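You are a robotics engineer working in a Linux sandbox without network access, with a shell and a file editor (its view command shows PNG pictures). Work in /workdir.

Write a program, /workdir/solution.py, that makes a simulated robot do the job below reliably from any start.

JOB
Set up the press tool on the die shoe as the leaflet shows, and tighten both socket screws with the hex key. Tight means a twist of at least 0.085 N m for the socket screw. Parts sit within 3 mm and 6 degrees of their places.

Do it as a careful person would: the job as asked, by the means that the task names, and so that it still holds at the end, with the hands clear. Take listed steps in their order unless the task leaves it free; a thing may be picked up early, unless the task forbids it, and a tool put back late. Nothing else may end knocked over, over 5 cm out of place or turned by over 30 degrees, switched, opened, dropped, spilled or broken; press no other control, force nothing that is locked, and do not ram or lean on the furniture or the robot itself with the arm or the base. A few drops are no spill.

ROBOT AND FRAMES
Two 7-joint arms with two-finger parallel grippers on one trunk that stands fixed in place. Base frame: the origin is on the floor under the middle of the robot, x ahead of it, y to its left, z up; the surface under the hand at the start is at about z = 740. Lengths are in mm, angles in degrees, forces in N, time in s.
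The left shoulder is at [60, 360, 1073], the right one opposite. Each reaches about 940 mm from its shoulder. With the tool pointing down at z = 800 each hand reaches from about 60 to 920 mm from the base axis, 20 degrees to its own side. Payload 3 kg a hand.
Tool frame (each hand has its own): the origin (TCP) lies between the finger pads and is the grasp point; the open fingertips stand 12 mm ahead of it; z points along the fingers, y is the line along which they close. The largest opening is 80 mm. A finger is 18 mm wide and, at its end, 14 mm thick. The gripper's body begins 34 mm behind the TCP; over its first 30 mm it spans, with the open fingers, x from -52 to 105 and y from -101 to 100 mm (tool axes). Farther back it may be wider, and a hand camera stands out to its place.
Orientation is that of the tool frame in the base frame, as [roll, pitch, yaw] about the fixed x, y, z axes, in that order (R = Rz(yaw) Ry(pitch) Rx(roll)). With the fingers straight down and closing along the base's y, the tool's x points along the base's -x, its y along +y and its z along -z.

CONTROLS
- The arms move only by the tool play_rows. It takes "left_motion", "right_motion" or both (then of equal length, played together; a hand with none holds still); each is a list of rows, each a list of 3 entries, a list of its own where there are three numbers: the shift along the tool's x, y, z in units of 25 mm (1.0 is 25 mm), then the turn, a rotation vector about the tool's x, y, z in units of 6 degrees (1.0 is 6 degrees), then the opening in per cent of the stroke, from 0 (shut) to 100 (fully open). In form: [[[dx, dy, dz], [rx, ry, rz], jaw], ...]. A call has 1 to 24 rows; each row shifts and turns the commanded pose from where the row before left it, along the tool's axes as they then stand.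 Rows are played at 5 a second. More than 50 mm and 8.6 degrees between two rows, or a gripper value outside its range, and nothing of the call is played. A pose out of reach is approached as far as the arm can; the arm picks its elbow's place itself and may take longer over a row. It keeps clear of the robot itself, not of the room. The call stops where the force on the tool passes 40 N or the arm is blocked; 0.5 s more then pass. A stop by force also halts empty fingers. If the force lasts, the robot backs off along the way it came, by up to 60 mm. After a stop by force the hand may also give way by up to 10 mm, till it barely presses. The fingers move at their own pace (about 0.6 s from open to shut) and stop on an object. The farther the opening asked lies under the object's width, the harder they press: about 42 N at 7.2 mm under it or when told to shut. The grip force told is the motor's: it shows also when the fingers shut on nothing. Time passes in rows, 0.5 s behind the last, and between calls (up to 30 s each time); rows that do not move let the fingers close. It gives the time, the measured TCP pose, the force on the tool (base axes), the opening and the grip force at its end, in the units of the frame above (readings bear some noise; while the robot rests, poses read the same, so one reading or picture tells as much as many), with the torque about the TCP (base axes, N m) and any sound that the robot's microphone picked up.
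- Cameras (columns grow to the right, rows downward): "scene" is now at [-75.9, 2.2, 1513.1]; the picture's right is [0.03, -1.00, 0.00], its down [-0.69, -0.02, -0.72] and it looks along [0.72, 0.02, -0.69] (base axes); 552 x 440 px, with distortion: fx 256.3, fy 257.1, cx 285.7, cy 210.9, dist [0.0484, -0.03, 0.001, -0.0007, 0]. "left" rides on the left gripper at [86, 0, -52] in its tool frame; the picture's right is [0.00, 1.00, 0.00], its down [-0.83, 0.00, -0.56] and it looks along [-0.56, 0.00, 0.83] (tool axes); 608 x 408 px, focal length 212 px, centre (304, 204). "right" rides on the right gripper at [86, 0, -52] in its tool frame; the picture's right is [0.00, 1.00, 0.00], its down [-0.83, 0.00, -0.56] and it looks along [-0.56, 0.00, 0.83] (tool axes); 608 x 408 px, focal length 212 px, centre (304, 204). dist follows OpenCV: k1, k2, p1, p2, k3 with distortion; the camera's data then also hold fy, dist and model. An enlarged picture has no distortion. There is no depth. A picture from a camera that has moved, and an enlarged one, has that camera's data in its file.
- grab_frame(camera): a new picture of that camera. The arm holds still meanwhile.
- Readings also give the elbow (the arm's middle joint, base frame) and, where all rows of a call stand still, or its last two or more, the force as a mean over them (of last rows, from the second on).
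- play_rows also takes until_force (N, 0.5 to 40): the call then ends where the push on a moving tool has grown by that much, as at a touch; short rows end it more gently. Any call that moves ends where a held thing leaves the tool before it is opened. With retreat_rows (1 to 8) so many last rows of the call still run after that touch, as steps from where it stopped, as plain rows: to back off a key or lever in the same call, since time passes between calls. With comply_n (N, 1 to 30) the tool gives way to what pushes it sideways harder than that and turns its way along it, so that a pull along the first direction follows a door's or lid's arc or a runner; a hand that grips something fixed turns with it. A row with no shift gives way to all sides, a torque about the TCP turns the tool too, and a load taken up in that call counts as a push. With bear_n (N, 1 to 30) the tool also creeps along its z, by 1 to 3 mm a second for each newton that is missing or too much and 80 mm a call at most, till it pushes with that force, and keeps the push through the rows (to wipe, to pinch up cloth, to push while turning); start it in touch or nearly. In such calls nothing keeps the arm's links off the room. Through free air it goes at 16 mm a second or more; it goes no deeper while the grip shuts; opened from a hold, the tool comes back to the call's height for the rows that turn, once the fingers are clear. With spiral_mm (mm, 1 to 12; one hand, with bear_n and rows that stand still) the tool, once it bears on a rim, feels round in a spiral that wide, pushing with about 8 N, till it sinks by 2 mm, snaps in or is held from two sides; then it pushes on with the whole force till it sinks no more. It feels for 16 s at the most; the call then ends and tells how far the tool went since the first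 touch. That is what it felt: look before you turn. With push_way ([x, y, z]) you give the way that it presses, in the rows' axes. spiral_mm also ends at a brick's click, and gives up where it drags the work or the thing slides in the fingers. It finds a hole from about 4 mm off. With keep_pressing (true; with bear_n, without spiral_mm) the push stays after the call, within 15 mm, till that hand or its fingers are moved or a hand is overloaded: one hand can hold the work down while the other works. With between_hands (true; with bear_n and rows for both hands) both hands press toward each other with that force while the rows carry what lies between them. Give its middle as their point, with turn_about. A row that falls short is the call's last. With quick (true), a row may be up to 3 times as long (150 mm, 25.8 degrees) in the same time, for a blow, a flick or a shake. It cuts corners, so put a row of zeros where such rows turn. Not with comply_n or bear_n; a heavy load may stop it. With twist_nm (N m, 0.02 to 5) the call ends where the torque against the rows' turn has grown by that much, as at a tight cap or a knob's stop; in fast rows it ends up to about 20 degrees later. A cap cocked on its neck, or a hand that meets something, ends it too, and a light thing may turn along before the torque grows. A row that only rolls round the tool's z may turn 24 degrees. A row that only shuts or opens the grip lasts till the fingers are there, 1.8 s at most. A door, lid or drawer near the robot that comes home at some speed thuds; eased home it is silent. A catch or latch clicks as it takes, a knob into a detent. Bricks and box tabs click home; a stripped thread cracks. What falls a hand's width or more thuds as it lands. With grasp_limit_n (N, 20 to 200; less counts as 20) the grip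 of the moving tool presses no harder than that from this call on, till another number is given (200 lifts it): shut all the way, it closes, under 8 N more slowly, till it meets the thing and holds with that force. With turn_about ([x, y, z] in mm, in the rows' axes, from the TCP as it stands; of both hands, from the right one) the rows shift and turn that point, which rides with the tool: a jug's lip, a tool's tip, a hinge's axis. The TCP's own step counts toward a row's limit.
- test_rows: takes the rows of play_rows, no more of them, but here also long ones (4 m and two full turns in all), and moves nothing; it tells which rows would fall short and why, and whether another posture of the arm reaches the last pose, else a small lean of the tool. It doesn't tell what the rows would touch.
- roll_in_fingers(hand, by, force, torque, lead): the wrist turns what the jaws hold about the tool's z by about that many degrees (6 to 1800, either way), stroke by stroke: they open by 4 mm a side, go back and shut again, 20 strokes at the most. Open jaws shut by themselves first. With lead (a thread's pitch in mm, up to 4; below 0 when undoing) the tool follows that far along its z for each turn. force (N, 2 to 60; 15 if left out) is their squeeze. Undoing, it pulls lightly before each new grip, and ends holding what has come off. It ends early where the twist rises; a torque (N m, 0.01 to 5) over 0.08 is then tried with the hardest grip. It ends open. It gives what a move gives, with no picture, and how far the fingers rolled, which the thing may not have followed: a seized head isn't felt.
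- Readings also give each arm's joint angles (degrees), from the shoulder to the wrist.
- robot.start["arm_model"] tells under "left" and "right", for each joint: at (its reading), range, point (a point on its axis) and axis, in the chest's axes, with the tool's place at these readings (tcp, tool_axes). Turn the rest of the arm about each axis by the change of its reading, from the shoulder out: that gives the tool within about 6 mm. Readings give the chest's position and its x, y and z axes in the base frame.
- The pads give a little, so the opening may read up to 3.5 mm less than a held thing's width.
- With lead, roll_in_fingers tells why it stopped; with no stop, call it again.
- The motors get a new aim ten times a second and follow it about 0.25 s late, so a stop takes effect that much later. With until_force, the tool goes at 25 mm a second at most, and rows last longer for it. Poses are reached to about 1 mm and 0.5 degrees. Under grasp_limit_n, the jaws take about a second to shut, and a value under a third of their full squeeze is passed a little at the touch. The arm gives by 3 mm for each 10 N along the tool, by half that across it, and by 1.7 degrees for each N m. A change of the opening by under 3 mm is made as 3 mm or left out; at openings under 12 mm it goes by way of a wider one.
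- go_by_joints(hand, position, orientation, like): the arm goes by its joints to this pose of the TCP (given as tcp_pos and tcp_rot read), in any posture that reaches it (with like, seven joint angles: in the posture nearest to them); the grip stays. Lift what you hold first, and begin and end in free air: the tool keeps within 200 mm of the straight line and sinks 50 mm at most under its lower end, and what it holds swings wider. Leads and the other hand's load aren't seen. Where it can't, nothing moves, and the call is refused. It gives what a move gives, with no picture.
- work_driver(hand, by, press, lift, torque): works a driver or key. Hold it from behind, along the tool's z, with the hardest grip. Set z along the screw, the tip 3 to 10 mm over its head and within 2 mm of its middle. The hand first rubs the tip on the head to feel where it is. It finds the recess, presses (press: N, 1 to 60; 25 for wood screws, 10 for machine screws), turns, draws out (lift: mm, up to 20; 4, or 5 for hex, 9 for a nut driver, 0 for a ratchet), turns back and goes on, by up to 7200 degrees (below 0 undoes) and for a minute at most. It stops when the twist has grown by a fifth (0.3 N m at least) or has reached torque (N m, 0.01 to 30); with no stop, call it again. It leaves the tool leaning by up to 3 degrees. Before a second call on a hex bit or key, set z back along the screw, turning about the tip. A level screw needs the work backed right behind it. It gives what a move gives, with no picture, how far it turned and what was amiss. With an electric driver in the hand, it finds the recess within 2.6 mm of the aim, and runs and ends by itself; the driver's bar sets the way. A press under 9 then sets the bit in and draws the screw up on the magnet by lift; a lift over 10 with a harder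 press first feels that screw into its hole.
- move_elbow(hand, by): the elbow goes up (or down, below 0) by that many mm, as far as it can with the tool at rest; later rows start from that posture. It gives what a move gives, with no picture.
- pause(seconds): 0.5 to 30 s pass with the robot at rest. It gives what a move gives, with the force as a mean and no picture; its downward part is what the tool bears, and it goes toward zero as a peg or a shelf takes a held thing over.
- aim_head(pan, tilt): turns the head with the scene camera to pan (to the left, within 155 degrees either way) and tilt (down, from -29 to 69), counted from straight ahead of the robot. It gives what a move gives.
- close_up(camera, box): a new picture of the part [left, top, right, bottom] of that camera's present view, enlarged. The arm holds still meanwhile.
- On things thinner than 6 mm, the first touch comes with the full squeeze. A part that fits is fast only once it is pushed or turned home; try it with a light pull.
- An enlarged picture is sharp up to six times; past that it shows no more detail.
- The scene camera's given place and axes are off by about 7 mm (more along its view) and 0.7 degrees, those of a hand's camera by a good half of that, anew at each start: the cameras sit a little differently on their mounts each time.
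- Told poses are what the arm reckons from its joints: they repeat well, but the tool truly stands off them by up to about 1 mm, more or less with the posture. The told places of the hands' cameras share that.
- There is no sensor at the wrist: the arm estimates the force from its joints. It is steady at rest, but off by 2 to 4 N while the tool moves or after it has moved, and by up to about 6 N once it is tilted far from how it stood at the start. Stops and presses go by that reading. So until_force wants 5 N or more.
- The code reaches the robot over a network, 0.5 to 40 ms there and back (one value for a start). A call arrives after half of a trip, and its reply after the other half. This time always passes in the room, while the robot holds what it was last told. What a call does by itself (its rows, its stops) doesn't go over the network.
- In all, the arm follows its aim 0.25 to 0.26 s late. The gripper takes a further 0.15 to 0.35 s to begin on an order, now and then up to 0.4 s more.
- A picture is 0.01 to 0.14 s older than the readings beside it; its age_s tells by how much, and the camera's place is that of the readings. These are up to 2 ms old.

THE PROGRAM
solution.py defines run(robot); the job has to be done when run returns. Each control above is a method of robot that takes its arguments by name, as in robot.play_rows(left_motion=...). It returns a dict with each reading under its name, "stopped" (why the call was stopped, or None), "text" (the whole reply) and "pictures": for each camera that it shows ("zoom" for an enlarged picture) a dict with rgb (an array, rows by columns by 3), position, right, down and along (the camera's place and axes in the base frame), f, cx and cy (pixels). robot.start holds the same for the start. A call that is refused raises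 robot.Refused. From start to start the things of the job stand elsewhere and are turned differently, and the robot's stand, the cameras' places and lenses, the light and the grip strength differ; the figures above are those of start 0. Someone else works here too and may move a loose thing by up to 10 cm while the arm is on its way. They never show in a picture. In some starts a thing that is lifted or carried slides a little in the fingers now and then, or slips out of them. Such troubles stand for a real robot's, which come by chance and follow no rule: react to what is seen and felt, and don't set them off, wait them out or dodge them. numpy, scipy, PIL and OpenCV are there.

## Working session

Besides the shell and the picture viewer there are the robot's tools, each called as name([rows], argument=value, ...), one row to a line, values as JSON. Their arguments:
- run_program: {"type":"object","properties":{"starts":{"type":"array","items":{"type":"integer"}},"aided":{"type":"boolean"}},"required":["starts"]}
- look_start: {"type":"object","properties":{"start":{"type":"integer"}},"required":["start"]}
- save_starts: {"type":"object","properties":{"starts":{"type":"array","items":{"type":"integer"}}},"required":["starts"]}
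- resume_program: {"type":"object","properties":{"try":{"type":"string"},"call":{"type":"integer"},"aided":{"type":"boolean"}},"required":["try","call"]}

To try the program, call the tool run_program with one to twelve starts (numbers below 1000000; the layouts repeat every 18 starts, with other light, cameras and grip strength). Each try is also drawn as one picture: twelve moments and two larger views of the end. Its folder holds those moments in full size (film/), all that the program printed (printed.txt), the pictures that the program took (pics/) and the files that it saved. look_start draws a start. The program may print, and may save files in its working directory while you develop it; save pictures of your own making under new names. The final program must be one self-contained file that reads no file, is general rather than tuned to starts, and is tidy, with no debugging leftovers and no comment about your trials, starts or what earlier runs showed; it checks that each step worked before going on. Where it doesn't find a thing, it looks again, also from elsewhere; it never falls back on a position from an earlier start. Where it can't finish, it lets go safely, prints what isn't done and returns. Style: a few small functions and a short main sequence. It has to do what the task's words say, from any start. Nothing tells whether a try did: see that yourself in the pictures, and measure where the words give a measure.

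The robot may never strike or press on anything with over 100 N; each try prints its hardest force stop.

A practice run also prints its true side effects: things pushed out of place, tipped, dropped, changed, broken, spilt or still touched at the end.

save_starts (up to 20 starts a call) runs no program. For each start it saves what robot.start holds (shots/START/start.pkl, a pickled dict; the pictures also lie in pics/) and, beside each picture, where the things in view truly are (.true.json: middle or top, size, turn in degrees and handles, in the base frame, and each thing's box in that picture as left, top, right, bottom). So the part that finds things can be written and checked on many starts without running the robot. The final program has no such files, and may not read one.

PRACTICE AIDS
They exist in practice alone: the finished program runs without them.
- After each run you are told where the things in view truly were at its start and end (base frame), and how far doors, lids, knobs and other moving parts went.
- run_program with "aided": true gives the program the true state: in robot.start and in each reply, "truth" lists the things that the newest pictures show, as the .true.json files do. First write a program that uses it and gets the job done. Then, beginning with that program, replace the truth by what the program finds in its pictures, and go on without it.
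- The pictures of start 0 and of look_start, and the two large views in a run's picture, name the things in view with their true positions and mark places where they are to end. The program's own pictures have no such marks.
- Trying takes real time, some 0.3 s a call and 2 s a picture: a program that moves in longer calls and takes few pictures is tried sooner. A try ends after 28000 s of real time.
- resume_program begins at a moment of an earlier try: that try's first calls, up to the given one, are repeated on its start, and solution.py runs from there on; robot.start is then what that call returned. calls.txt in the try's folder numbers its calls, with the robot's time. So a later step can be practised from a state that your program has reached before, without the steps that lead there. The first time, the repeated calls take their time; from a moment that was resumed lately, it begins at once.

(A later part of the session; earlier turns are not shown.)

```bash
cd /workdir; wc -l dev/p1_eye.py dev/p2_arm.py dev/p3_job.py; cat dev/p3_job.py
```

```text
  309 dev/p1_eye.py
  199 dev/p2_arm.py
  570 dev/p3_job.py
 1078 total


# ---- The job

class Thing(namedtuple('Thing', 'part pose score')):
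    """A part as it was last seen."""

    @property
    def upright(self):
        return self.pose[4] == 90

    @property
    def lying(self):
        return self.part is FALLEN_KEY or self.part.shape.round and not self.upright

    @property
    def top(self):
        return self.pose[:3] + UP * (self.part.shape.width if self.lying else self.part.shape.height) / 2

    @property
    def blocks(self):
        length, width = self.part.shape[:2]
        shank = [(*self.top + 25 * UP, 0, 22, 22)] if self.part is SHANK_PLATE else []
        return [(*self.top, self.pose[3], width if self.upright else length, width)] + shank

    @property
    def neck(self):
        """How far from its middle toward its foot a lying part is taken, so that its top stays free for the other hand."""
        return 42 if self.part is FALLEN_KEY else max(0, self.part.hold + 11 - self.part.shape.length / 2)


def headings(arm, part):
    """The yaws from which the hand looks at a part's guide. At the last one it puts the part in, clear of the leaflet."""
    turns = [45, 0] if part is PIN else [0] if part is SHANK_PLATE else [0, 90] if part.hole else [90]
    return arm.shoe[3] - 90 - arm.sign * np.array(turns)


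class Cell:
    """The two arms, the loose things that they know of, and what is built so far."""

    def __init__(self, robot):
        self.left, self.right = self.arms = Arm(robot, 'left'), Arm(robot, 'right')
        self.busy, self.things, self.built, self.lost, self.mirages, self.first_views = self.right, [], [], None, [], {}

    def other(self, arm):
        return self.left if arm is self.right else self.right

    def park(self, arm):
        home = np.array([560., 480. * arm.sign, 1030.])
        if np.linalg.norm(arm.pos - home) > 20:
            arm.travel(home, -45 * arm.sign, CLEAR + 60)

    def use(self, arm):
        """Makes room for this arm."""
        self.busy = arm
        self.park(self.other(arm))
        arm.unwind()
        return arm

    def ground(self, things=(), fixed=FIXED):
        blocks = [(*self.busy.site(x, y, 0)[:2], top, self.busy.shoe[3], *size) for x, y, top, *size in fixed]
        return Ground(sum((thing.blocks for thing in [*self.built, *things] if thing.score > SURE), blocks))

    def obstacles(self):
        return self.ground(self.things, FIXED + LEAFLET)

    def find_shoe(self):
        for x, y in (540, 0), (560, -200), (560, 180), (400, 0):
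            self.use(self.right).travel(np.array([x, y, 1050.]), 0)
            shoe, match = fit([self.right.look()], SHOE, [x + 100, y, SHOE_TOP, 90, 0], [200, 220, 0, 10, 0], .8)
            note('shoe', shoe, match)
            if match > SURE:
                break
        else:
            raise Failure('the die shoe is not in sight')
        for arm in self.arms:
            self.use(arm).travel(shoe[:3] + [-20, 0, 200], 0)
            calibrate(arm, shoe)
        for y in 240, 0, -235:
            self.first_views[self.right.shoe[1] + y] = self.survey(self.right.site(-38, y, 0))

    def remember(self, things):
        """Notes the things that show best, unless another one is there, or a plate's hole, or the leaflet."""
        for thing in sorted(things, key=lambda thing: -thing.score):
            x, y = thing.pose[:2] - self.right.shoe[:2]
            if x > 115 - 25 * (y > -135) or thing.upright and thing.top[2] < self.ground(self.things).at(thing.pose) + 4:
                continue
            others = self.things + self.built + self.mirages[:-1]
            if all(np.linalg.norm((t.pose - thing.pose)[:2 if thing.upright else 3]) > 10 for t in others):
                self.things.append(thing)

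    def fallen(self, views, part, ground, area):
        """Where the part may have come to rest: in its own hole, or where the first pictures showed no such thing."""
        found = [hit for pitch in {0, 90 * part.shape.round} for hit in search(views, part.tints, part.shape, ground, area, pitch, 0)]
        found = [(pose, match) for pose, match in found if match > .12 + fit_lying(
            self.first_views[min(self.first_views, key=lambda y: abs(y - pose[1]))], part.shape, pose, [1, 1, 2, 1, 2], .4)[1]]
        if part is HANDLE:
            keys = [Thing(FALLEN_KEY, *fit_lying(views, FALLEN_KEY.shape, np.r_[pose[:3], pose[3] + 90, 0], [2, 2, 2, 3, 35])) for pose, _ in found]
            keys += [Thing(HANDLE, *fit(views, part.shape, np.r_[screw.top + 87 * UP, 90, 0], [18, 18, 5, 90, 10], .4)) for screw in self.built[-2:]]
            return [key._replace(score=.6 * key.score) for key in keys]    # the plates' edges half fit its plain outline
        mouth = self.right.site(*PLAN[len(self.built)][1:], part.mouth - 2)
        if part.hole and (abs(mouth[:2] - area[0]) < area[1]).all():
            found.append(fit_leaning(views, part.shape, mouth))
        return [Thing(part, *hit) for hit in found]

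    def survey(self, centre, missing=None):
        """Looks at the place from four sides and notes what stands there, and where a missing part may have fallen."""
        arm = self.use(self.left if centre[1] > self.right.shoe[1] + 80 else self.right)
        centre, half, views = np.r_[min(centre[0], arm.shoe[0] - 20), centre[1], BOARD + 25], np.array([180, 140, 10]), []
        arm.jaw = 80.
        for yaw in np.array([90, 0, -90, -180]) * arm.sign:
            arm.travel(centre + turn([0, 0, yaw]) @ [-25, 0, 200], yaw)
            views.append(arm.look(centre, half))
        self.things = [thing for thing in self.things if (abs(thing.pose[:2] - centre[:2]) > half[:2] - 5).any()]
        ground, area = self.ground(), (centre[:2], half[:2])
        lifts = {part: -part.sunk for part, _, _ in PLAN[len(self.built):]} | {HANDLE: 66}
        things = [Thing(part, pose, match) for part, lift in lifts.items() for pose, match in search(
            views, part.tints, above(part.shape, -lift), ground, area, 90 * part.shape.round, lift) if match > SURE]
        if missing:
            ground = self.ground(self.things + [thing for thing in things if thing.part.tints != missing.tints])
            things += [thing for thing in self.fallen(views, missing, ground, area) if thing.score > .2]
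        self.remember(things)
        note('survey', centre, missing and [(t.pose.round().tolist(), round(float(t.score), 2)) for t in self.things if t.part.name == missing.name], len(self.things))
        return views

    def candidates(self, part):
        """The things that may be such a part: the known one or those where one was lost, then everywhere, twice over."""
        racks = [(-38, y) for y in ((240, 0, -235) if part in PLATES else (-235, 0, 240))]
        places = racks + [(-180, -130), (-180, 130), (-180, -390), (-80, 60), (-80, -200), (-80, 300)]
        first, self.lost = self.lost, None
        for i, centre in enumerate([first] + [self.right.site(x, y, 0) for x, y in places]):
            if i > 6:
                self.mirages = []
            if centre is not None:
                self.survey(centre, part)
            things = [thing for thing in self.things if thing.part.name == part.name]
            things.sort(key=lambda thing: -thing.score - (thing.lying and thing.score > SURE)
                        - (first is not None and np.linalg.norm(thing.pose[:2] - first[:2]) < 50))
            yield from things[:1 if centre is None else 4]

    def ways(self, arm, thing):
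        """The ways to close the fingers on a thing from above: TCP, yaw, the width between them, and how much it is liked."""
        part, (length, width), axis = thing.part, thing.part.shape[:2], axis_of(thing.pose)
        tcp, ground = thing.top + UP * (12 - part.hold), self.ground(self.things)
        if thing.upright:
            yield from ((tcp, yaw, width, -abs(arm.wrap(yaw) + 90 * arm.sign) / 100) for yaw in range(0, 360, 5))
        elif part is SHANK_PLATE:
            yield from ((thing.top + 21 * UP, yaw, 20, -abs(arm.wrap(yaw)) / 100) for yaw in thing.pose[3] + np.array([90, -90]))
        elif not thing.lying:
            for yaw in thing.pose[3] + np.array([0, 180]):
                yield tcp + 5 * (part in PLATES) * down(yaw)[:, 0], yaw, width, -abs(arm.wrap(yaw) + 45 * arm.sign) / 100
        else:
            backs = [thing.neck, 70] if part is FALLEN_KEY else [thing.neck] + [-40, 40] * (part is PILLAR)
            backs += [np.sign(axis[2]) * (8 - length / 2)] if abs(axis[2]) > .25 else []
            for back, angle, side in product(backs, range(0, 360, 15), (0, -1, 1)):
                yaw, sin, cos = thing.pose[3] + angle, abs(np.sin(np.radians(angle))), abs(np.cos(np.radians(angle)))
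                tcp = thing.pose[:3] - axis * back * (cos > .5) + side * max(3, 12.5 - width / 2) * down(yaw)[:, 0]
                tcp[2] = np.clip(ground.at(tcp) + 12.7, tcp[2] + 3, tcp[2] + 9)
                span = min(length * sin + width * cos, (22 * sin + width) / cos)
                if span < 66 and thing.pose[2] + abs(axis[2]) * length / 2 < tcp[2] + 30:
                    yield tcp, yaw, span, -3 * (angle > 0) - 2 * (back != thing.neck) - 2 * abs(side) - 4 * sin - 8 * sin * cos

    def grasps(self, arm, thing):
        """The ways (TCP, yaw, opening) to take the thing, those with the most room for the hand first."""
        points, rated = self.obstacles().around(thing.pose, (150, 150), 2).reshape(-1, 3), []
        for (tcp, yaw, width, liking), spare in product(self.ways(arm, thing), (14, 8, 4)):
            gap = room(points, tcp, yaw, width + spare) if arm.turns_to(yaw) else -np.inf
            if gap > (-60 if thing.part in PLATES else -20):
                rated.append((min(gap, 2) * 8 + min(gap, 6) + spare / 4 + liking, tcp, yaw, width + spare))
        note('grasps', [round(r[0]) for r in sorted(rated, key=lambda grasp: -grasp[0])[:3]])
        return [grasp[1:] for grasp in sorted(rated, key=lambda grasp: -grasp[0])]

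    def inspect(self, arm, thing, yaw, height):
        """Looks at the thing from two places, steeply if it lies, and returns it as it is seen now."""
        shape, views = thing.part.shape, []
        half = abs(axis_of(thing.pose)) * shape.length / 2 + shape.width / 2 + 9
        beside = -55 * np.sign(down(yaw)[0, 1] + .01)
        for offset in ((-40, 45, 0), (-40, -45, 0)) if thing.lying else ((0, beside, 0), (0, 0, 0)):
            spot = thing.pose[:3] + down(yaw) @ offset
            arm.travel(np.r_[spot[:2], max(arm.clear(spot), height)], yaw)
            if not any(offset) and height < arm.pos[2] - 3:
                arm.lower(np.r_[spot[:2], height], 8)
            views.append(arm.look(thing.pose[:3], half))
        if not thing.upright:
            seen = [Thing(thing.part, *fit_lying(views, shape, thing.pose, [4, 4, 4, 35 if thing.part is HANDLE else 6, 7]))]
            flat, match = fit_lying(views, shape, np.r_[seen[0].pose[:4], shape.slope], [2, 2, 3, 3, 0])
            if thing.lying and match > seen[0].score - 3.5 / shape.length:
                seen = [seen[0]._replace(pose=flat)]
        else:
            seen = [Thing(part, *fit(views, above(part.shape, part.sunk), np.r_[thing.top - UP * part.shape.height / 2, 0, 90], [5, 5, 4, 0, 0]))
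                    for part in ([PIN, SCREW] if thing.part in (PIN, SCREW) and thing.top[2] < CLEAR else [thing.part])]
        note('inspect', thing.pose, [(t.part.name, t.pose.round(1).tolist(), round(float(t.score), 2)) for t in seen])
        best = max(seen, key=lambda thing: thing.score)
        still_there = score(views[1:], above(best.part.shape, best.part.sunk * best.upright), best.pose[None], .3)[0] > .1
        return best._replace(score=best.score * still_there)

    def drag(self, arm, thing):
        """Draws a thing that leaves the fingers no room to a freer place, with the shut fingertips."""
        ground, (length, width), heading = self.obstacles(), thing.part.shape[:2], thing.pose[3]
        points = ground.around(thing.pose, (240, 240), 3).reshape(-1, 3)
        body = thing.pose[:3] + np.mgrid[-1:1:9j, -1:1:3j, :1].reshape(3, -1).T * [length / 2 - 2, width / 2 - 2, 0] @ down(heading).T

        def merit(shift):
            tcp = np.r_[(thing.pose[:3] + shift)[:2], ground.at(body + shift).max() + 12.7]
            blocked = (ground.at(np.linspace(body, body + shift, 12)) > thing.pose[2]).mean()
            return min(5, max(room(points, tcp, heading + a, width + 10) for a in (0, 180))) - 300 * blocked - np.linalg.norm(shift) / 40

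        shift = max((way * turn([0, 0, angle])[:, 0] for way in (20, 45, 70, 100) for angle in heading + np.arange(0, 360, 30)), key=merit)
        grips = [(thing.top + 12 * UP + side * down(yaw)[:, 0], yaw) for yaw in (heading + 90, heading - 90) for side in (0, -5, 5) if arm.turns_to(yaw)]
        spot, yaw = max(grips, key=lambda grip: min(3, *(room(points, grip[0] + share * shift, grip[1], 0) for share in (0, .5, 1))))
        note('drag', shift, spot, yaw)
        arm.jaw = 0.
        arm.travel(np.r_[spot[:2], arm.clear(spot)], yaw)
        arm.lower(spot - 7 * UP, 5)
        arm.play(arm.rows(arm.point + shift, arm.yaw, 0, 6), bear_n=7)
        arm.rise(CLEAR + 20)

    def take(self, arm, thing, grasps):
        """Lowers the open hand round the thing, in another way if it meets something, and grips."""
        height, tried = arm.pos[2], []
        for tcp, yaw, opening in grasps:
            if len(tried) > 3 or any(np.linalg.norm(tcp - t) < 1 and opening > o - 8 for t, o in tried):
                continue
            note('grasp', arm.side, tcp, yaw, opening)
            tried.append((tcp, opening))
            arm.jaw = opening
            if abs(arm.wrap(yaw) - arm.yaw) > 12:
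                arm.rise(arm.clear(tcp))
            arm.move([*tcp[:2], arm.pos[2]], yaw)
            short = arm.lower(tcp, 8)
            note('short %.1f' % short)
            if short < (thing.part.hold - 3 if thing.part in PLATES else 3):
                break
            arm.rise(height)
        else:
            if not thing.upright:
                self.mirages += [thing] * thing.lying
                self.drag(arm, thing)
            raise Trouble(f'the fingers meet something beside the {thing.part.name}')
        arm.grip(0)
        length, width = thing.part.shape[:2]
        if arm.width < (2 if thing.lying else max(2, opening - 20)):
            self.mirages.append(thing)
            raise Trouble(f'the fingers did not get the {thing.part.name}')
        arm.held = min(arm.width, 4.5) if thing.lying else arm.width
        arm.load = np.maximum(width, length * (np.ones(2) if thing.lying else abs(axis_of(thing.pose) @ arm.rot)[:2])) / 2
        arm.tip = arm.rot.T @ (2 * thing.pose[:3] - thing.top - arm.pos) * [not thing.upright and thing.part is not SHANK_PLATE, 0, 1]

    def pick(self, part, takers):
        """Finds a loose part of the kind and grips it. Returns the arm and the thing as it lies."""
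< truncated lines 256-302 >
...lf, giver, thing):
        """Turns a part that was lying upright and lets the other hand take it by its top."""
        taker, part, yaw = self.other(giver), thing.part, -90 * giver.sign
        tilt = np.degrees(np.arccos(-axis_of(thing.pose) @ giver.rot[:, 2]))
        spot = giver.site(-150, 0, max(160, 112 - giver.tip[0]))
        self.carry(giver, spot, yaw, 5)
        giver.tip = giver.tip - [0, 0, part.shape.width / 2]
        giver.move(spot, yaw)
        giver.move(spot, yaw, tilt)
        taker.unwind()
        thing, heading = (Thing(HANDLE, np.r_[spot, 0, 0], 1.), 0) if part is FALLEN_KEY else (Thing(part, np.r_[spot, 0, 90], 1.), -yaw)
        taker.jaw = thing.part.shape.width + 14
        taker.travel(thing.top + [0, -80 * giver.sign, 90], heading, CLEAR + 150)
        seen = self.inspect(taker, thing, heading, thing.top[2] + 65)
        if seen.score < .2:
            raise Trouble(f'the {part.name} does not show in the {giver.side} hand')
        heading += ((seen.pose[3] + 90) % 180 - 90) * (part is FALLEN_KEY)
        thing = thing._replace(pose=np.r_[seen.top - UP * thing.part.shape.height / 2, seen.pose[3:]])
        self.take(taker, thing, [(thing.top + UP * (12 - part.hold), heading, taker.jaw)])
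        giver.grip(part.shape.width + 14)
        giver.move(giver.point - 90 * giver.rot[:, 2], yaw, tilt)
        giver.move(giver.point + [0, 130 * giver.sign, 60], yaw)
        return self.use(taker)

    def fetch(self, part, takers):
        """Returns one of the takers (the arms that can put it in, each with its lean) once it holds the part upright."""
        for _ in range(5):
            arm, thing = self.pick(part, takers)
            if arm in takers and not thing.lying and (part not in PLATES or abs(thing.pose[4]) < 5):
                return arm
            if thing.lying and axis_of(thing.pose) @ arm.rot[:, 0] < -.975 and arm.tip[0] < 2 - thing.neck and self.other(arm) in takers:
                return self.hand_over(arm, thing)
            self.set_down(arm, thing)
        raise Trouble(f'no arm got hold of the {part.name}')

    def sight(self, arm, part, mouth, touched):
        """Looks at the held part and its hole from two sides. Corrects the tip for sliding; returns where the hole is."""
        shape, shots = part.shape, []
        for heading in headings(arm, part):
            arm.move(mouth + 16 * UP, heading)
            half = [12, 12, shape.length / 2 + 18] if shape.round else [30, 80, 10]
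            shots.append((arm.look(arm.point + UP * (shape.height / 2 - 10 * shape.round), np.array(half)), arm.rot))
        guess = np.r_[down() @ arm.tip + UP * shape.height / 2, 0, 90 * shape.round]
        foot = shape._replace(edges=shape.edges[shape.edges[:, 0] < 20 - shape.length / 2])
        pose, match = fit(arm.in_hand(shots[-1][0]), *((foot, guess, [7 * touched, 1, 0, 0, 0]) if shape.round else (shape, guess, [9, 1, 4, 1, 9])))
        note('in hand', down() @ (pose[:3] - UP * shape.height / 2), arm.tip, pose[3:], '%.2f' % match)
        if match > (SURE if shape.round else .42) and part is not SHANK_PLATE:
            arm.tip = down() @ (pose[:3] - UP * shape.height / 2) * [1, 0, 1]
        if not part.hole:
            return mouth
        views = [View(v.rgb, v.pos - np.clip(pose[1], -.6, .6) * rot[:, 1], v.axes, v.f, v.centre) for v, rot in shots]
        hole, match = fit(views, ring(part.hole), np.r_[mouth, 0, 0], [2, 2, 1.5, 0, 0])
        note('hole', hole[:3] - mouth, '%.2f' % match)
        return hole[:3] if match > .4 and np.linalg.norm(hole[:3] - mouth) < 4 else mouth

    def feel(self, arm, part, aim, taps):
        """Taps round the aim, and tells whether the foot of the held part has sunk into its guide."""
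        level = aim[2]
        for tap in taps * (1 if part.hole else 2):
            for height, force in (9, 10), (3, 8), (-9, 5):
                arm.lower(aim + arm.rot @ [*tap, 0] + height * UP, force, 3)
            if part in BUTTONS:
                arm.stay(6, bear_n=13, comply_n=2)
            note('tap', tap, arm.point - aim)
            if arm.point[2] < level - (3 if part in BUTTONS else 5):
                return True
            level = np.clip(arm.point[2], level, aim[2] + 2)
        return False

    def insert(self, arm, part, x, y):
        """Puts the held part into its hole or over the pillars, and lets go."""
        mouth, end = arm.site(x, y, part.mouth), arm.site(x, y, part.foot + (8 if part is SPRING else -1))[2]
        self.carry(arm, mouth, headings(arm, part)[0])
        for attempt in range(3):
            aim = self.sight(arm, part, mouth, attempt > 0)
            if self.feel(arm, part, aim, TAPS if attempt else TAPS[:1]):
                break
            arm.tip = arm.tip + UP * max(arm.point[2] - aim[2], 0 if part in BUTTONS else -5)
            arm.rise(mouth[2] + 16, 8)
        else:
            raise Trouble(f'the {part.name} does not go in')
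        if arm.lower([*arm.point[:2], end], step=4) > 2 and part is not SPRING:
            arm.stay(8, bear_n=17 if part.foot < 0 else 6, comply_n=2)
        note('end', arm.point - aim, '%.1f' % (arm.point[2] - end))
        arm.grip(arm.width + 12)
        arm.rise(CLEAR + 20)

    def placed(self, arm, part, x, y):
        """The part as it is seen in its guide, or None."""
        shape, views, way = part.shape, [], part.mouth - part.foot
        guess = np.r_[arm.site(x, y, part.foot + shape.height / 2 + way / 2), arm.shoe[3], 90 * shape.round]
        top, hidden = Thing(part, guess, 0).top, way if part.hole else 0
        shown = shape.height - hidden
        arm.jaw = 60.
        for aside in -35, 35:
            arm.travel(np.r_[top[:2] + [-50, aside], max(CLEAR, top[2] + 60)], 0)
            views.append(arm.look(top - UP * shown / 2, np.r_[(16, 16) if shape.round else (30, 78), (shown + way) / 2 + 6]))
        spans = [2, 2, way / 2 + (8 if part is SCREW else 3)] + ([0, 0] if shape.round else [1, 6])
        thing = Thing(part, *fit(views, above(shape, hidden) if shape.round else shape, guess, spans))
        note('placed', thing.pose - guess + [0, 0, way / 2, 0, 0], '%.2f' % thing.score)
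        there = thing.score > SURE and np.linalg.norm(thing.pose[:2] - guess[:2]) < 3 and thing.pose[2] > guess[2] - spans[2]
        return thing._replace(score=1.) if there else None

    def press(self, arm, thing):
        """Pushes the part home with the shut fingertips."""
        arm.jaw = 0.
        arm.travel(np.r_[thing.top[:2], max(CLEAR, thing.top[2] + 45)], headings(arm, thing.part)[-1])
        arm.lower(thing.top + 6 * UP, step=4)
        for force in (12, 22, 30) if thing.part in BUTTONS else (10,):
            arm.stay(7, bear_n=force, comply_n=2)
        note('press', arm.pos - thing.top - 12.3 * UP)
        arm.stay(3, bear_n=1)
        arm.rise(CLEAR + 20)

    def seated(self, arm, part, x, y):
        """The part once it sits at its place, or None if it isn't there. One that stands proud is pushed home."""
        for allowed in 1.5, 1.5, 2.5:
            thing = self.placed(self.use(arm), part, x, y)
            if thing is None:
                return None
            slant = 0 if thing.upright else 40 * abs(axis_of(thing.pose)[2]) - .5
            proud = thing.top[2] - arm.site(x, y, part.foot + part.shape.height)[2]
            if proud < -3.5:    # a screw has dropped past the start of its thread
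                self.take(arm, thing, self.grasps(arm, thing))
                self.insert(arm, part, x, y)
            elif proud + slant > allowed:
                self.press(arm, thing)
            else:
                return thing
        raise Failure(f'the {part.name} does not go home')

    def let_go(self):
        """Puts down whatever the hands hold and lifts them clear. Notes where to look for it."""
        self.lost = self.busy.pos
        for arm in self.other(self.busy), self.busy:
            with suppress(Trouble):
                if arm.held:
                    arm.travel(arm.site(-135, 40 * arm.sign, CLEAR - SHOE_TOP), arm.yaw)
                    arm.lower(np.r_[arm.point[:2], BENCH - 3], 5)
                    self.lost = arm.point
            with suppress(Trouble):
                if arm.jaw == 0:
                    arm.grip(min(80, arm.width + 12))
                    arm.rise(arm.pos[2] + 30)
                arm.rise(CLEAR + 20)

    @contextmanager
    def attempt(self, part):
        """Lets go safely if what is tried with the part goes wrong."""
        try:
            yield
        except Trouble as trouble:
            print(f'{part.name}: {trouble}; looking again')
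            self.let_go()

    def install(self, part, x, y):
        leans = {arm: arm.lean(arm.site(x, y, part.mouth), part.shape.height) for arm in self.arms}
        takers = {arm: lean for arm, lean in leans.items() if lean <= max(min(leans.values()), 8 if part is SCREW else 2.5)}
        self.mirages, near = [], False
        for _ in range(12):
            with self.attempt(part):
                try:
                    self.insert(self.fetch(part, takers), part, x, y)
                    self.lost = self.busy.pos
                finally:
                    near |= np.linalg.norm((self.busy.pos - self.busy.site(x, y, 0))[:2]) < 30
            with self.attempt(part):
                thing = near and self.seated(self.busy if self.busy in takers else self.other(self.busy), part, x, y)
                if thing:
                    self.things = [t for t in self.things if np.linalg.norm(t.top - thing.top) > 10]
                    self.built, self.lost = self.built + [thing], None
                    return
        raise Failure(f'the {part.name} could not be fitted')

    def find_tip(self, arm):
        """Measures where the key's tip hangs; it can swing and slide between the pads. Returns the picture."""
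        view = arm.look(arm.pos + arm.rot @ [0, 0, 52], np.array([30, 30, 58]))
        pose, match = fit(arm.in_hand(view), KEY_TIP, np.r_[down() @ arm.tip, 0, 90], [9, 2, 5, 0, 0])
        note('tip', down() @ pose[:3], '%.2f' % match)
        if match > .5:
            arm.tip = down() @ pose[:3]
        return view

    def draw_out(self, arm, height):
        """Lifts the key out of a socket. It binds while it is twisted, so it is eased back into its play first."""
        for spin in -5, -3, 7, -10:
            arm.play([(-UP / 2, spin / 2 * UP)] * 2 + [(0 * UP, 0 * UP)])
            if arm.play(arm.rows(np.r_[arm.point[:2], height], arm.yaw, 0, 4), until_force=9):
                return
            note('binds', arm.point, arm.torque)
        raise Trouble('the key sticks in the screw')

    def take_key(self, arm, heads):
        """Grips the key. If it has dropped into a socket, sets it upright there and draws it out."""
        self.fetch(HANDLE, {arm: 0}).tip[2] += 87
        for head in heads:
            if np.linalg.norm(arm.point - head) < 25:
                arm.move([*head[:2], arm.point[2]], step=3)
                self.draw_out(arm, head[2] + 19)

    def stroke(self, arm, head):
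        """Sets the key into the screw head and turns it by up to four flats. Returns the head's place and whether it resisted."""
        out = arm.outward(head)
        start = np.degrees(np.arctan2(out[1], out[0])) + 170
        if abs(arm.point[:2] - arm.shoe[:2]).max() > 60:
            self.carry(arm, head, start)
        arm.travel(head + 17 * UP, start, head[2] + 17 if np.linalg.norm(arm.point[:2] - head[:2]) < 9 else SHOE_TOP + 105)
        pose, match = fit([self.find_tip(arm)], above(SCREW.shape, 24.5), np.r_[head - 15 * UP, 0, 90], [2, 2, 0, 0, 0])
        note('head', pose[:2] - head[:2], '%.2f' % match)
        head = pose[:3] + 15 * UP if match > SURE else head
        arm.move(head + 6 * UP)
        arm.lower(head - 10 * UP, 5, 3)
        z0 = arm.point[2]
        if abs(arm.tip[0]) > 1:
            arm.play(arm.rows(arm.point, arm.yaw - 61, 0, 9), bear_n=5, twist_nm=.3)
            arm.tip[0] = 0
            arm.play(arm.rows(np.r_[head[:2], arm.point[2]], arm.yaw, 0, 1))
        resisted = not arm.play([(0 * UP, 12.3 * UP)] * round((arm.yaw - start + 246) / 12.3), bear_n=5, twist_nm=.3)
        note('stroke', '%.1f: %.1f>%.1f' % (head[2] - SHOE_TOP - SOCKET, z0 - SHOE_TOP, arm.point[2] - SHOE_TOP), arm.point[:2] - head[:2], resisted, '%.0f' % (start - arm.yaw), arm.torque, arm.width)
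        depth = head[2] - arm.point[2]
        self.draw_out(arm, head[2] + 19)
        return head - UP * max(0, depth - SOCKET), resisted and depth > SOCKET - 2

    def put_back(self, arm, home, yaw):
        """Stands the key in its holder again."""
        self.carry(arm, home, yaw)
        arm.move(home + 16 * UP)
        hole, match = fit([self.find_tip(arm)], ring(HANDLE.hole), np.r_[home, 0, 0], [2.5, 2.5, 0, 0, 0])
        note('holder', hole[:3] - home, match)
        if not self.feel(arm, HANDLE, hole[:3] if match > SURE else home, TAPS):
            raise Trouble('it does not go into its holder')
        note('key back', arm.lower([*arm.point[:2], home[2] - 22], step=4))
        arm.grip(34)
        arm.rise(CLEAR + 60)

    def tighten(self):
        """Runs both screws down by turns, so that the shank plate stays level, and puts the key back."""
        arm, key = self.right, next(self.candidates(HANDLE), None)
        if key is None:
            raise Failure('the hex key is not in sight')
        heads, stops, i = [thing.top for thing in self.built if thing.part is SCREW], [0, 0], 1
        for _ in range(60):
            try:
                if not arm.held:
                    self.take_key(arm, heads)
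                if min(stops) >= 2:
                    return self.put_back(arm, np.r_[key.pose[:2], BOARD], (key.pose[3] + 45) % 180 - 45)
                heads[i], resisted = self.stroke(arm, heads[i])
                stops[i] = (stops[i] + 1) * resisted
                if stops[1 - i] <= stops[i] and (resisted or heads[i][2] < heads[1 - i][2] - 1.2):
                    i = 1 - i
            except Trouble as trouble:
                print(f'hex key: {trouble}; trying again')
                if not arm.held:
                    self.let_go()
        raise Failure('the screws did not get tight' if min(stops) < 2 else 'the hex key is not back in its holder')


def run(robot):
    cell = Cell(robot)
    try:
        cell.find_shoe()
        for step in PLAN:
            cell.install(*step)
        cell.tighten()
        if not cell.seated(cell.right, SHANK_PLATE, 0, 0):
            raise Failure('the shank plate no longer shows at its place')
        print('The press tool is set up and both screws are tight.')
    except (Failure, Trouble, robot.Refused) as trouble:
        print(f'Not finished, {trouble}. Not fitted: {[part.name for part, _, _ in PLAN[len(cell.built):]]}; screws not tight.')
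        cell.let_go()
    for arm in cell.arms:
        with suppress(Trouble):
            cell.park(arm)
```

```bash
cd /workdir; cat dev/p2_arm.py
```

```text
# ---- Moving

class Arm:
    """An arm with its hand camera. Moves are given for its tip: the TCP, or the foot of what it holds."""

    def __init__(self, robot, side):
        self.robot, self.side, self.sign = robot, side, 1 if side == 'left' else -1
        self.mount, self.twist = np.array([86.4, 0., -52.]), np.eye(3)
        self.tip, self.tilt, self.held, self.load, self.shoe = np.zeros(3), 0., 0., (0., 0.), np.full(4, np.inf)
        self.read(robot.start)
        self.jaw = min(80., self.width)

    def read(self, reply):
        self.pos = np.array(reply[self.side + '_tcp_pos'], float)
        self.rot = Rotation.from_euler('xyz', reply[self.side + '_tcp_rot'], degrees=True).as_matrix()
        self.width, self.torque = reply[self.side + '_gripper_width'], reply[self.side + '_ft_torque'][2]
        self.joints = np.array(reply[self.side + '_joint angles'])
        self.yaw = self.wrap(np.degrees(np.arctan2(-self.rot[0, 1], self.rot[1, 1])))

    @property
    def point(self):
        return self.pos + self.rot @ self.tip

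    def wrap(self, yaw):
        """The same yaw, as near as can be to the middle of the wrist's range."""
        return (yaw + 45 * self.sign + 180) % 360 - 180 - 45 * self.sign

    def turns_to(self, yaw):
        return abs(self.wrap(yaw) + 45 * self.sign) <= 140

    def outward(self, point):
        return np.r_[point[:2] - [60, 360 * self.sign], 0]

    def lean(self, point, below=0.):
        """How far the tool has to lean outward for a tip, so far below the TCP, to reach the point."""
        length = 210 + below
        reach = np.sqrt(max(0, 719 ** 2 - (point[2] + length - 1073) ** 2)) + 85
        return np.degrees(np.clip((np.linalg.norm(self.outward(point)) - reach) / length, 0, .7))

    def reaches(self, point):
        out = self.outward(point)
        return self.lean(point) < 6 and abs(out[1]) < 1.3 * out[0]

    def site(self, x, y, z):
        """A point given from the middle of the shoe's top, as this arm has measured the shoe."""
        return self.shoe[:3] + turn([0, 0, self.shoe[3] - 90]) @ [x, y, z]

    def play(self, rows, **options):
        """Plays the rows and tells whether they ran to their end."""
        rows = [[list(np.divide(shift, 25)), list(np.divide(spin, 6)), self.jaw / .8] for shift, spin in rows]
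        for i in range(0, len(rows), 24):
            reply = self.robot.play_rows(**{self.side + '_motion': rows[i:i + 24]}, **options)
            self.read(reply)
            if self.width < self.held - 3:
                self.held, self.tip = 0., np.zeros(3)
                raise Trouble('it slipped out of the fingers')
            if reply['stopped']:
                return False
        return True

    def stay(self, count, **options):
        return self.play([(0 * UP, 0 * UP)] * count, **options)

    def through(self, points, yaw, tilt=0.):
        """Rows that take the tip through the points while the hand turns evenly to the yaw, the tilt and the lean needed."""
        first, last = self.angles(), self.angles(points[-1], yaw, tilt)
        pos, rot, rows = self.pos, self.rot, []
        for point, angles in zip(points, np.linspace(first, last, len(points) + 1)[1:]):
            aim = turn(angles[2:]) @ down(*angles[:2])
            shift = np.round(rot.T @ (point - aim @ self.tip - pos), 1)
            spin = np.round(Rotation.from_matrix(rot.T @ aim).as_rotvec(degrees=True), 1)
            pos, rot = pos + rot @ shift, rot @ turn(spin)
            rows.append((shift, spin))
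        return rows

    def angles(self, goal=None, yaw=0., tilt=0.):
        """The hand's yaw, tilt and lean (a rotation vector): at a goal, or as it stands."""
        if goal is None:
            return np.r_[self.yaw, self.tilt, Rotation.from_matrix(self.rot @ down(self.yaw, self.tilt).T).as_rotvec(degrees=True)]
        out = self.outward(goal)
        return np.r_[yaw, tilt, np.cross(out, UP) / np.linalg.norm(out) * self.lean(goal, self.tip[2]) * (tilt == 0)]

    def rows(self, goal, yaw, tilt, step):
        count = max(1, np.linalg.norm(goal - self.point) / step, np.linalg.norm(self.angles(goal, yaw, tilt) - self.angles()) / 6.5)
        return self.through(np.linspace(self.point, goal, int(np.ceil(count)) + 1)[1:], yaw, tilt)

    def move(self, goal, yaw=None, tilt=0., step=35.):
        """Goes straight to the goal through free air."""
        goal, yaw = np.array(goal, float), self.yaw if yaw is None else self.wrap(yaw)
        for _ in range(3):
            rows = self.rows(goal, yaw, tilt, step) + [(0 * UP, 0 * UP)]
            self.tilt = tilt
            if not self.play(rows) or np.linalg.norm(self.point - goal) < 1.5:
                break
        if np.linalg.norm(self.point - goal) > 10:
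            raise Trouble(f'the {self.side} arm did not get to {goal.round()}')

    def lower(self, goal, force=6., step=5.):
        """Goes slowly toward the goal till it touches, and tells how far above the goal it ended."""
        self.play(self.rows(np.array(goal, float), self.yaw, self.tilt, step), until_force=force)
        return self.point[2] - goal[2]

    def unwind(self):
        """Brings the joints back to an easy posture at the same pose if the shoulder has wound up."""
        out = self.outward(self.pos)
        bearing = -self.sign * np.degrees(np.arctan2(out[1], out[0]))
        if abs(self.joints[0] - bearing) > 75 and not self.held:
            note('unwind', self.joints)
            self.rise(CLEAR + 170)
            orientation = Rotation.from_matrix(self.rot).as_euler('xyz', degrees=True)
            like = [bearing, 20, 0, 110, 0, 60, bearing + self.sign * self.yaw]
            self.read(self.robot.go_by_joints(hand=self.side, position=list(self.pos), orientation=list(orientation), like=like))
            note('unwound', self.joints)

    def rise(self, height, step=35.):
        if self.point[2] < height - 2:
            self.move([*self.point[:2], height], tilt=self.tilt, step=step)

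    def clear(self, point):
        """How high the TCP has to be here to pass over everything and to turn in front of the leaflet."""
        return np.clip(BENCH + 35 + 1.73 * (point[0] - self.shoe[0]), CLEAR, CLEAR + 120)

    def travel(self, goal, yaw, height=0.):
        """Goes up to the height, or as high as the hand has to be, then across and on to the goal."""
        height = max(height, self.clear(self.pos) - self.tip[2], self.clear(goal) - self.tip[2])
        self.rise(height)
        self.move([*goal[:2], max(height, goal[2])], yaw)
        if goal[2] < height:
            self.move(goal, yaw)

    def grip(self, opening):
        self.jaw, self.held = float(opening), 0.
        if opening:
            self.tip = np.zeros(3)
        self.stay(2)

    def look(self, centre=None, half=20.):
        """A picture of the box round the centre, or the whole picture."""
        lens = np.array([[0., 1., 0.], [-.8266, 0., -.5628], [-.5628, 0., .8266]]).T
        camera = View(None, self.pos + self.rot @ self.mount, self.rot @ lens @ self.twist, 212., [304, 204])
        box = [0, 0, 608, 408]
        if centre is not None:
            corners = np.clip(camera.project(centre + half * (np.indices((2, 2, 2)).reshape(3, -1).T * 2 - 1)), 0, box[2:])
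            box = np.r_[np.floor(corners.min(0)), np.ceil(corners.max(0))] if np.ptp(corners, axis=0).min() > 15 else box
        picture = self.robot.close_up(camera=self.side, box=[int(b) for b in box])['pictures']['zoom']
        axes = np.stack([picture['right'], picture['down'], picture['along']], 1)
        return View(picture['rgb'], camera.pos, axes @ self.twist, picture['f'], [picture['cx'], picture['cy']])

    def in_hand(self, view):
        """The view as from a hand that points straight down at the origin, as it stands now."""
        level = down() @ self.rot.T
        return [View(view.rgb, level @ (view.pos - self.pos), level @ view.axes, view.f, view.centre)]


def calibrate(arm, shoe):
    """Measures the shoe, and how the hand camera sits on its mount, from five sides."""
    shots = []
    for x, y, z, yaw in (-20, 40, 150, 0), (0, 0, 110, -70), (10, -30, 80, 0), (-35, 0, 130, 90), (20, 0, 70, 90):
        arm.move(shoe[:3] + [x, -y * arm.sign, z], -yaw * arm.sign)
        shots.append((arm.look(shoe[:3] + [15, 0, 0], np.array([35, 72, 0])), arm.rot))

    def views(x):
        return [View(v.rgb, v.pos + rot @ x[:3], v.axes @ turn(x[3:6]), v.f, v.centre) for v, rot in shots]

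    def holes(pose):
        return pose[:3] + (SHOE_HOLES * [1, 1, 0]) @ turn([0, 0, pose[3]]).T

    def misses(x):
        return np.ravel([(v.project(holes(x[6:])) - pixels) * 150 / v.f for v, pixels in zip(views(x), seen)])

    pattern = SHOE._replace(grain=1.4, edges=SHOE.edges[abs(SHOE.edges[:, :2] / [70, 50]).max(1) < 1])
    x = np.r_[np.zeros(6), shoe[:4]]
    for span in 14, 3, 1:
        seen = [v.project(holes(fit([v], pattern, np.r_[x[6:], 0], [span, span, span / 2, 1, 0])[0])) for v in views(x)]
        x = least_squares(lambda x: np.r_[misses(x), 3 * (x[8] - shoe[2])], x, loss='soft_l1', f_scale=.3).x
    if misses(x).std() > .6:
        raise Trouble(f'the {arm.side} camera could not measure the shoe')
    arm.mount, arm.twist, arm.shoe = arm.mount + x[:3], arm.twist @ turn(x[3:6]), x[6:]
    note('cal', arm.side, x, misses(x).std())


def hand(opening):
    """Fingers, body and camera as boxes: from x, to x, half width, height of the underside over the TCP."""
    return np.array([[-9, 9, opening / 2 + 15, -12], [-11, 11, opening / 2 + 27, 10], [-25, 25, 103, 33],
                     [-52, -25, 17, 45], [70, 112, 15, 30], [25, 85, 8, 66]])


def gaps(origin, yaw, boxes, points):
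    """How far each of the ground's points is beside each box, and how far under it."""
    back, front, side, under = boxes.T
    x, y, z = ((points - origin) @ down(yaw)).T[:, :, None]
    return np.maximum(np.maximum(back - x, x - front), abs(y) - side), z + under


def room(points, tcp, yaw, opening):
    """The least gap between the hand and the ground's points."""
    return np.maximum(*gaps(tcp, yaw, hand(opening), points[points[:, 2] > tcp[2] - 9])).min(initial=99)
```

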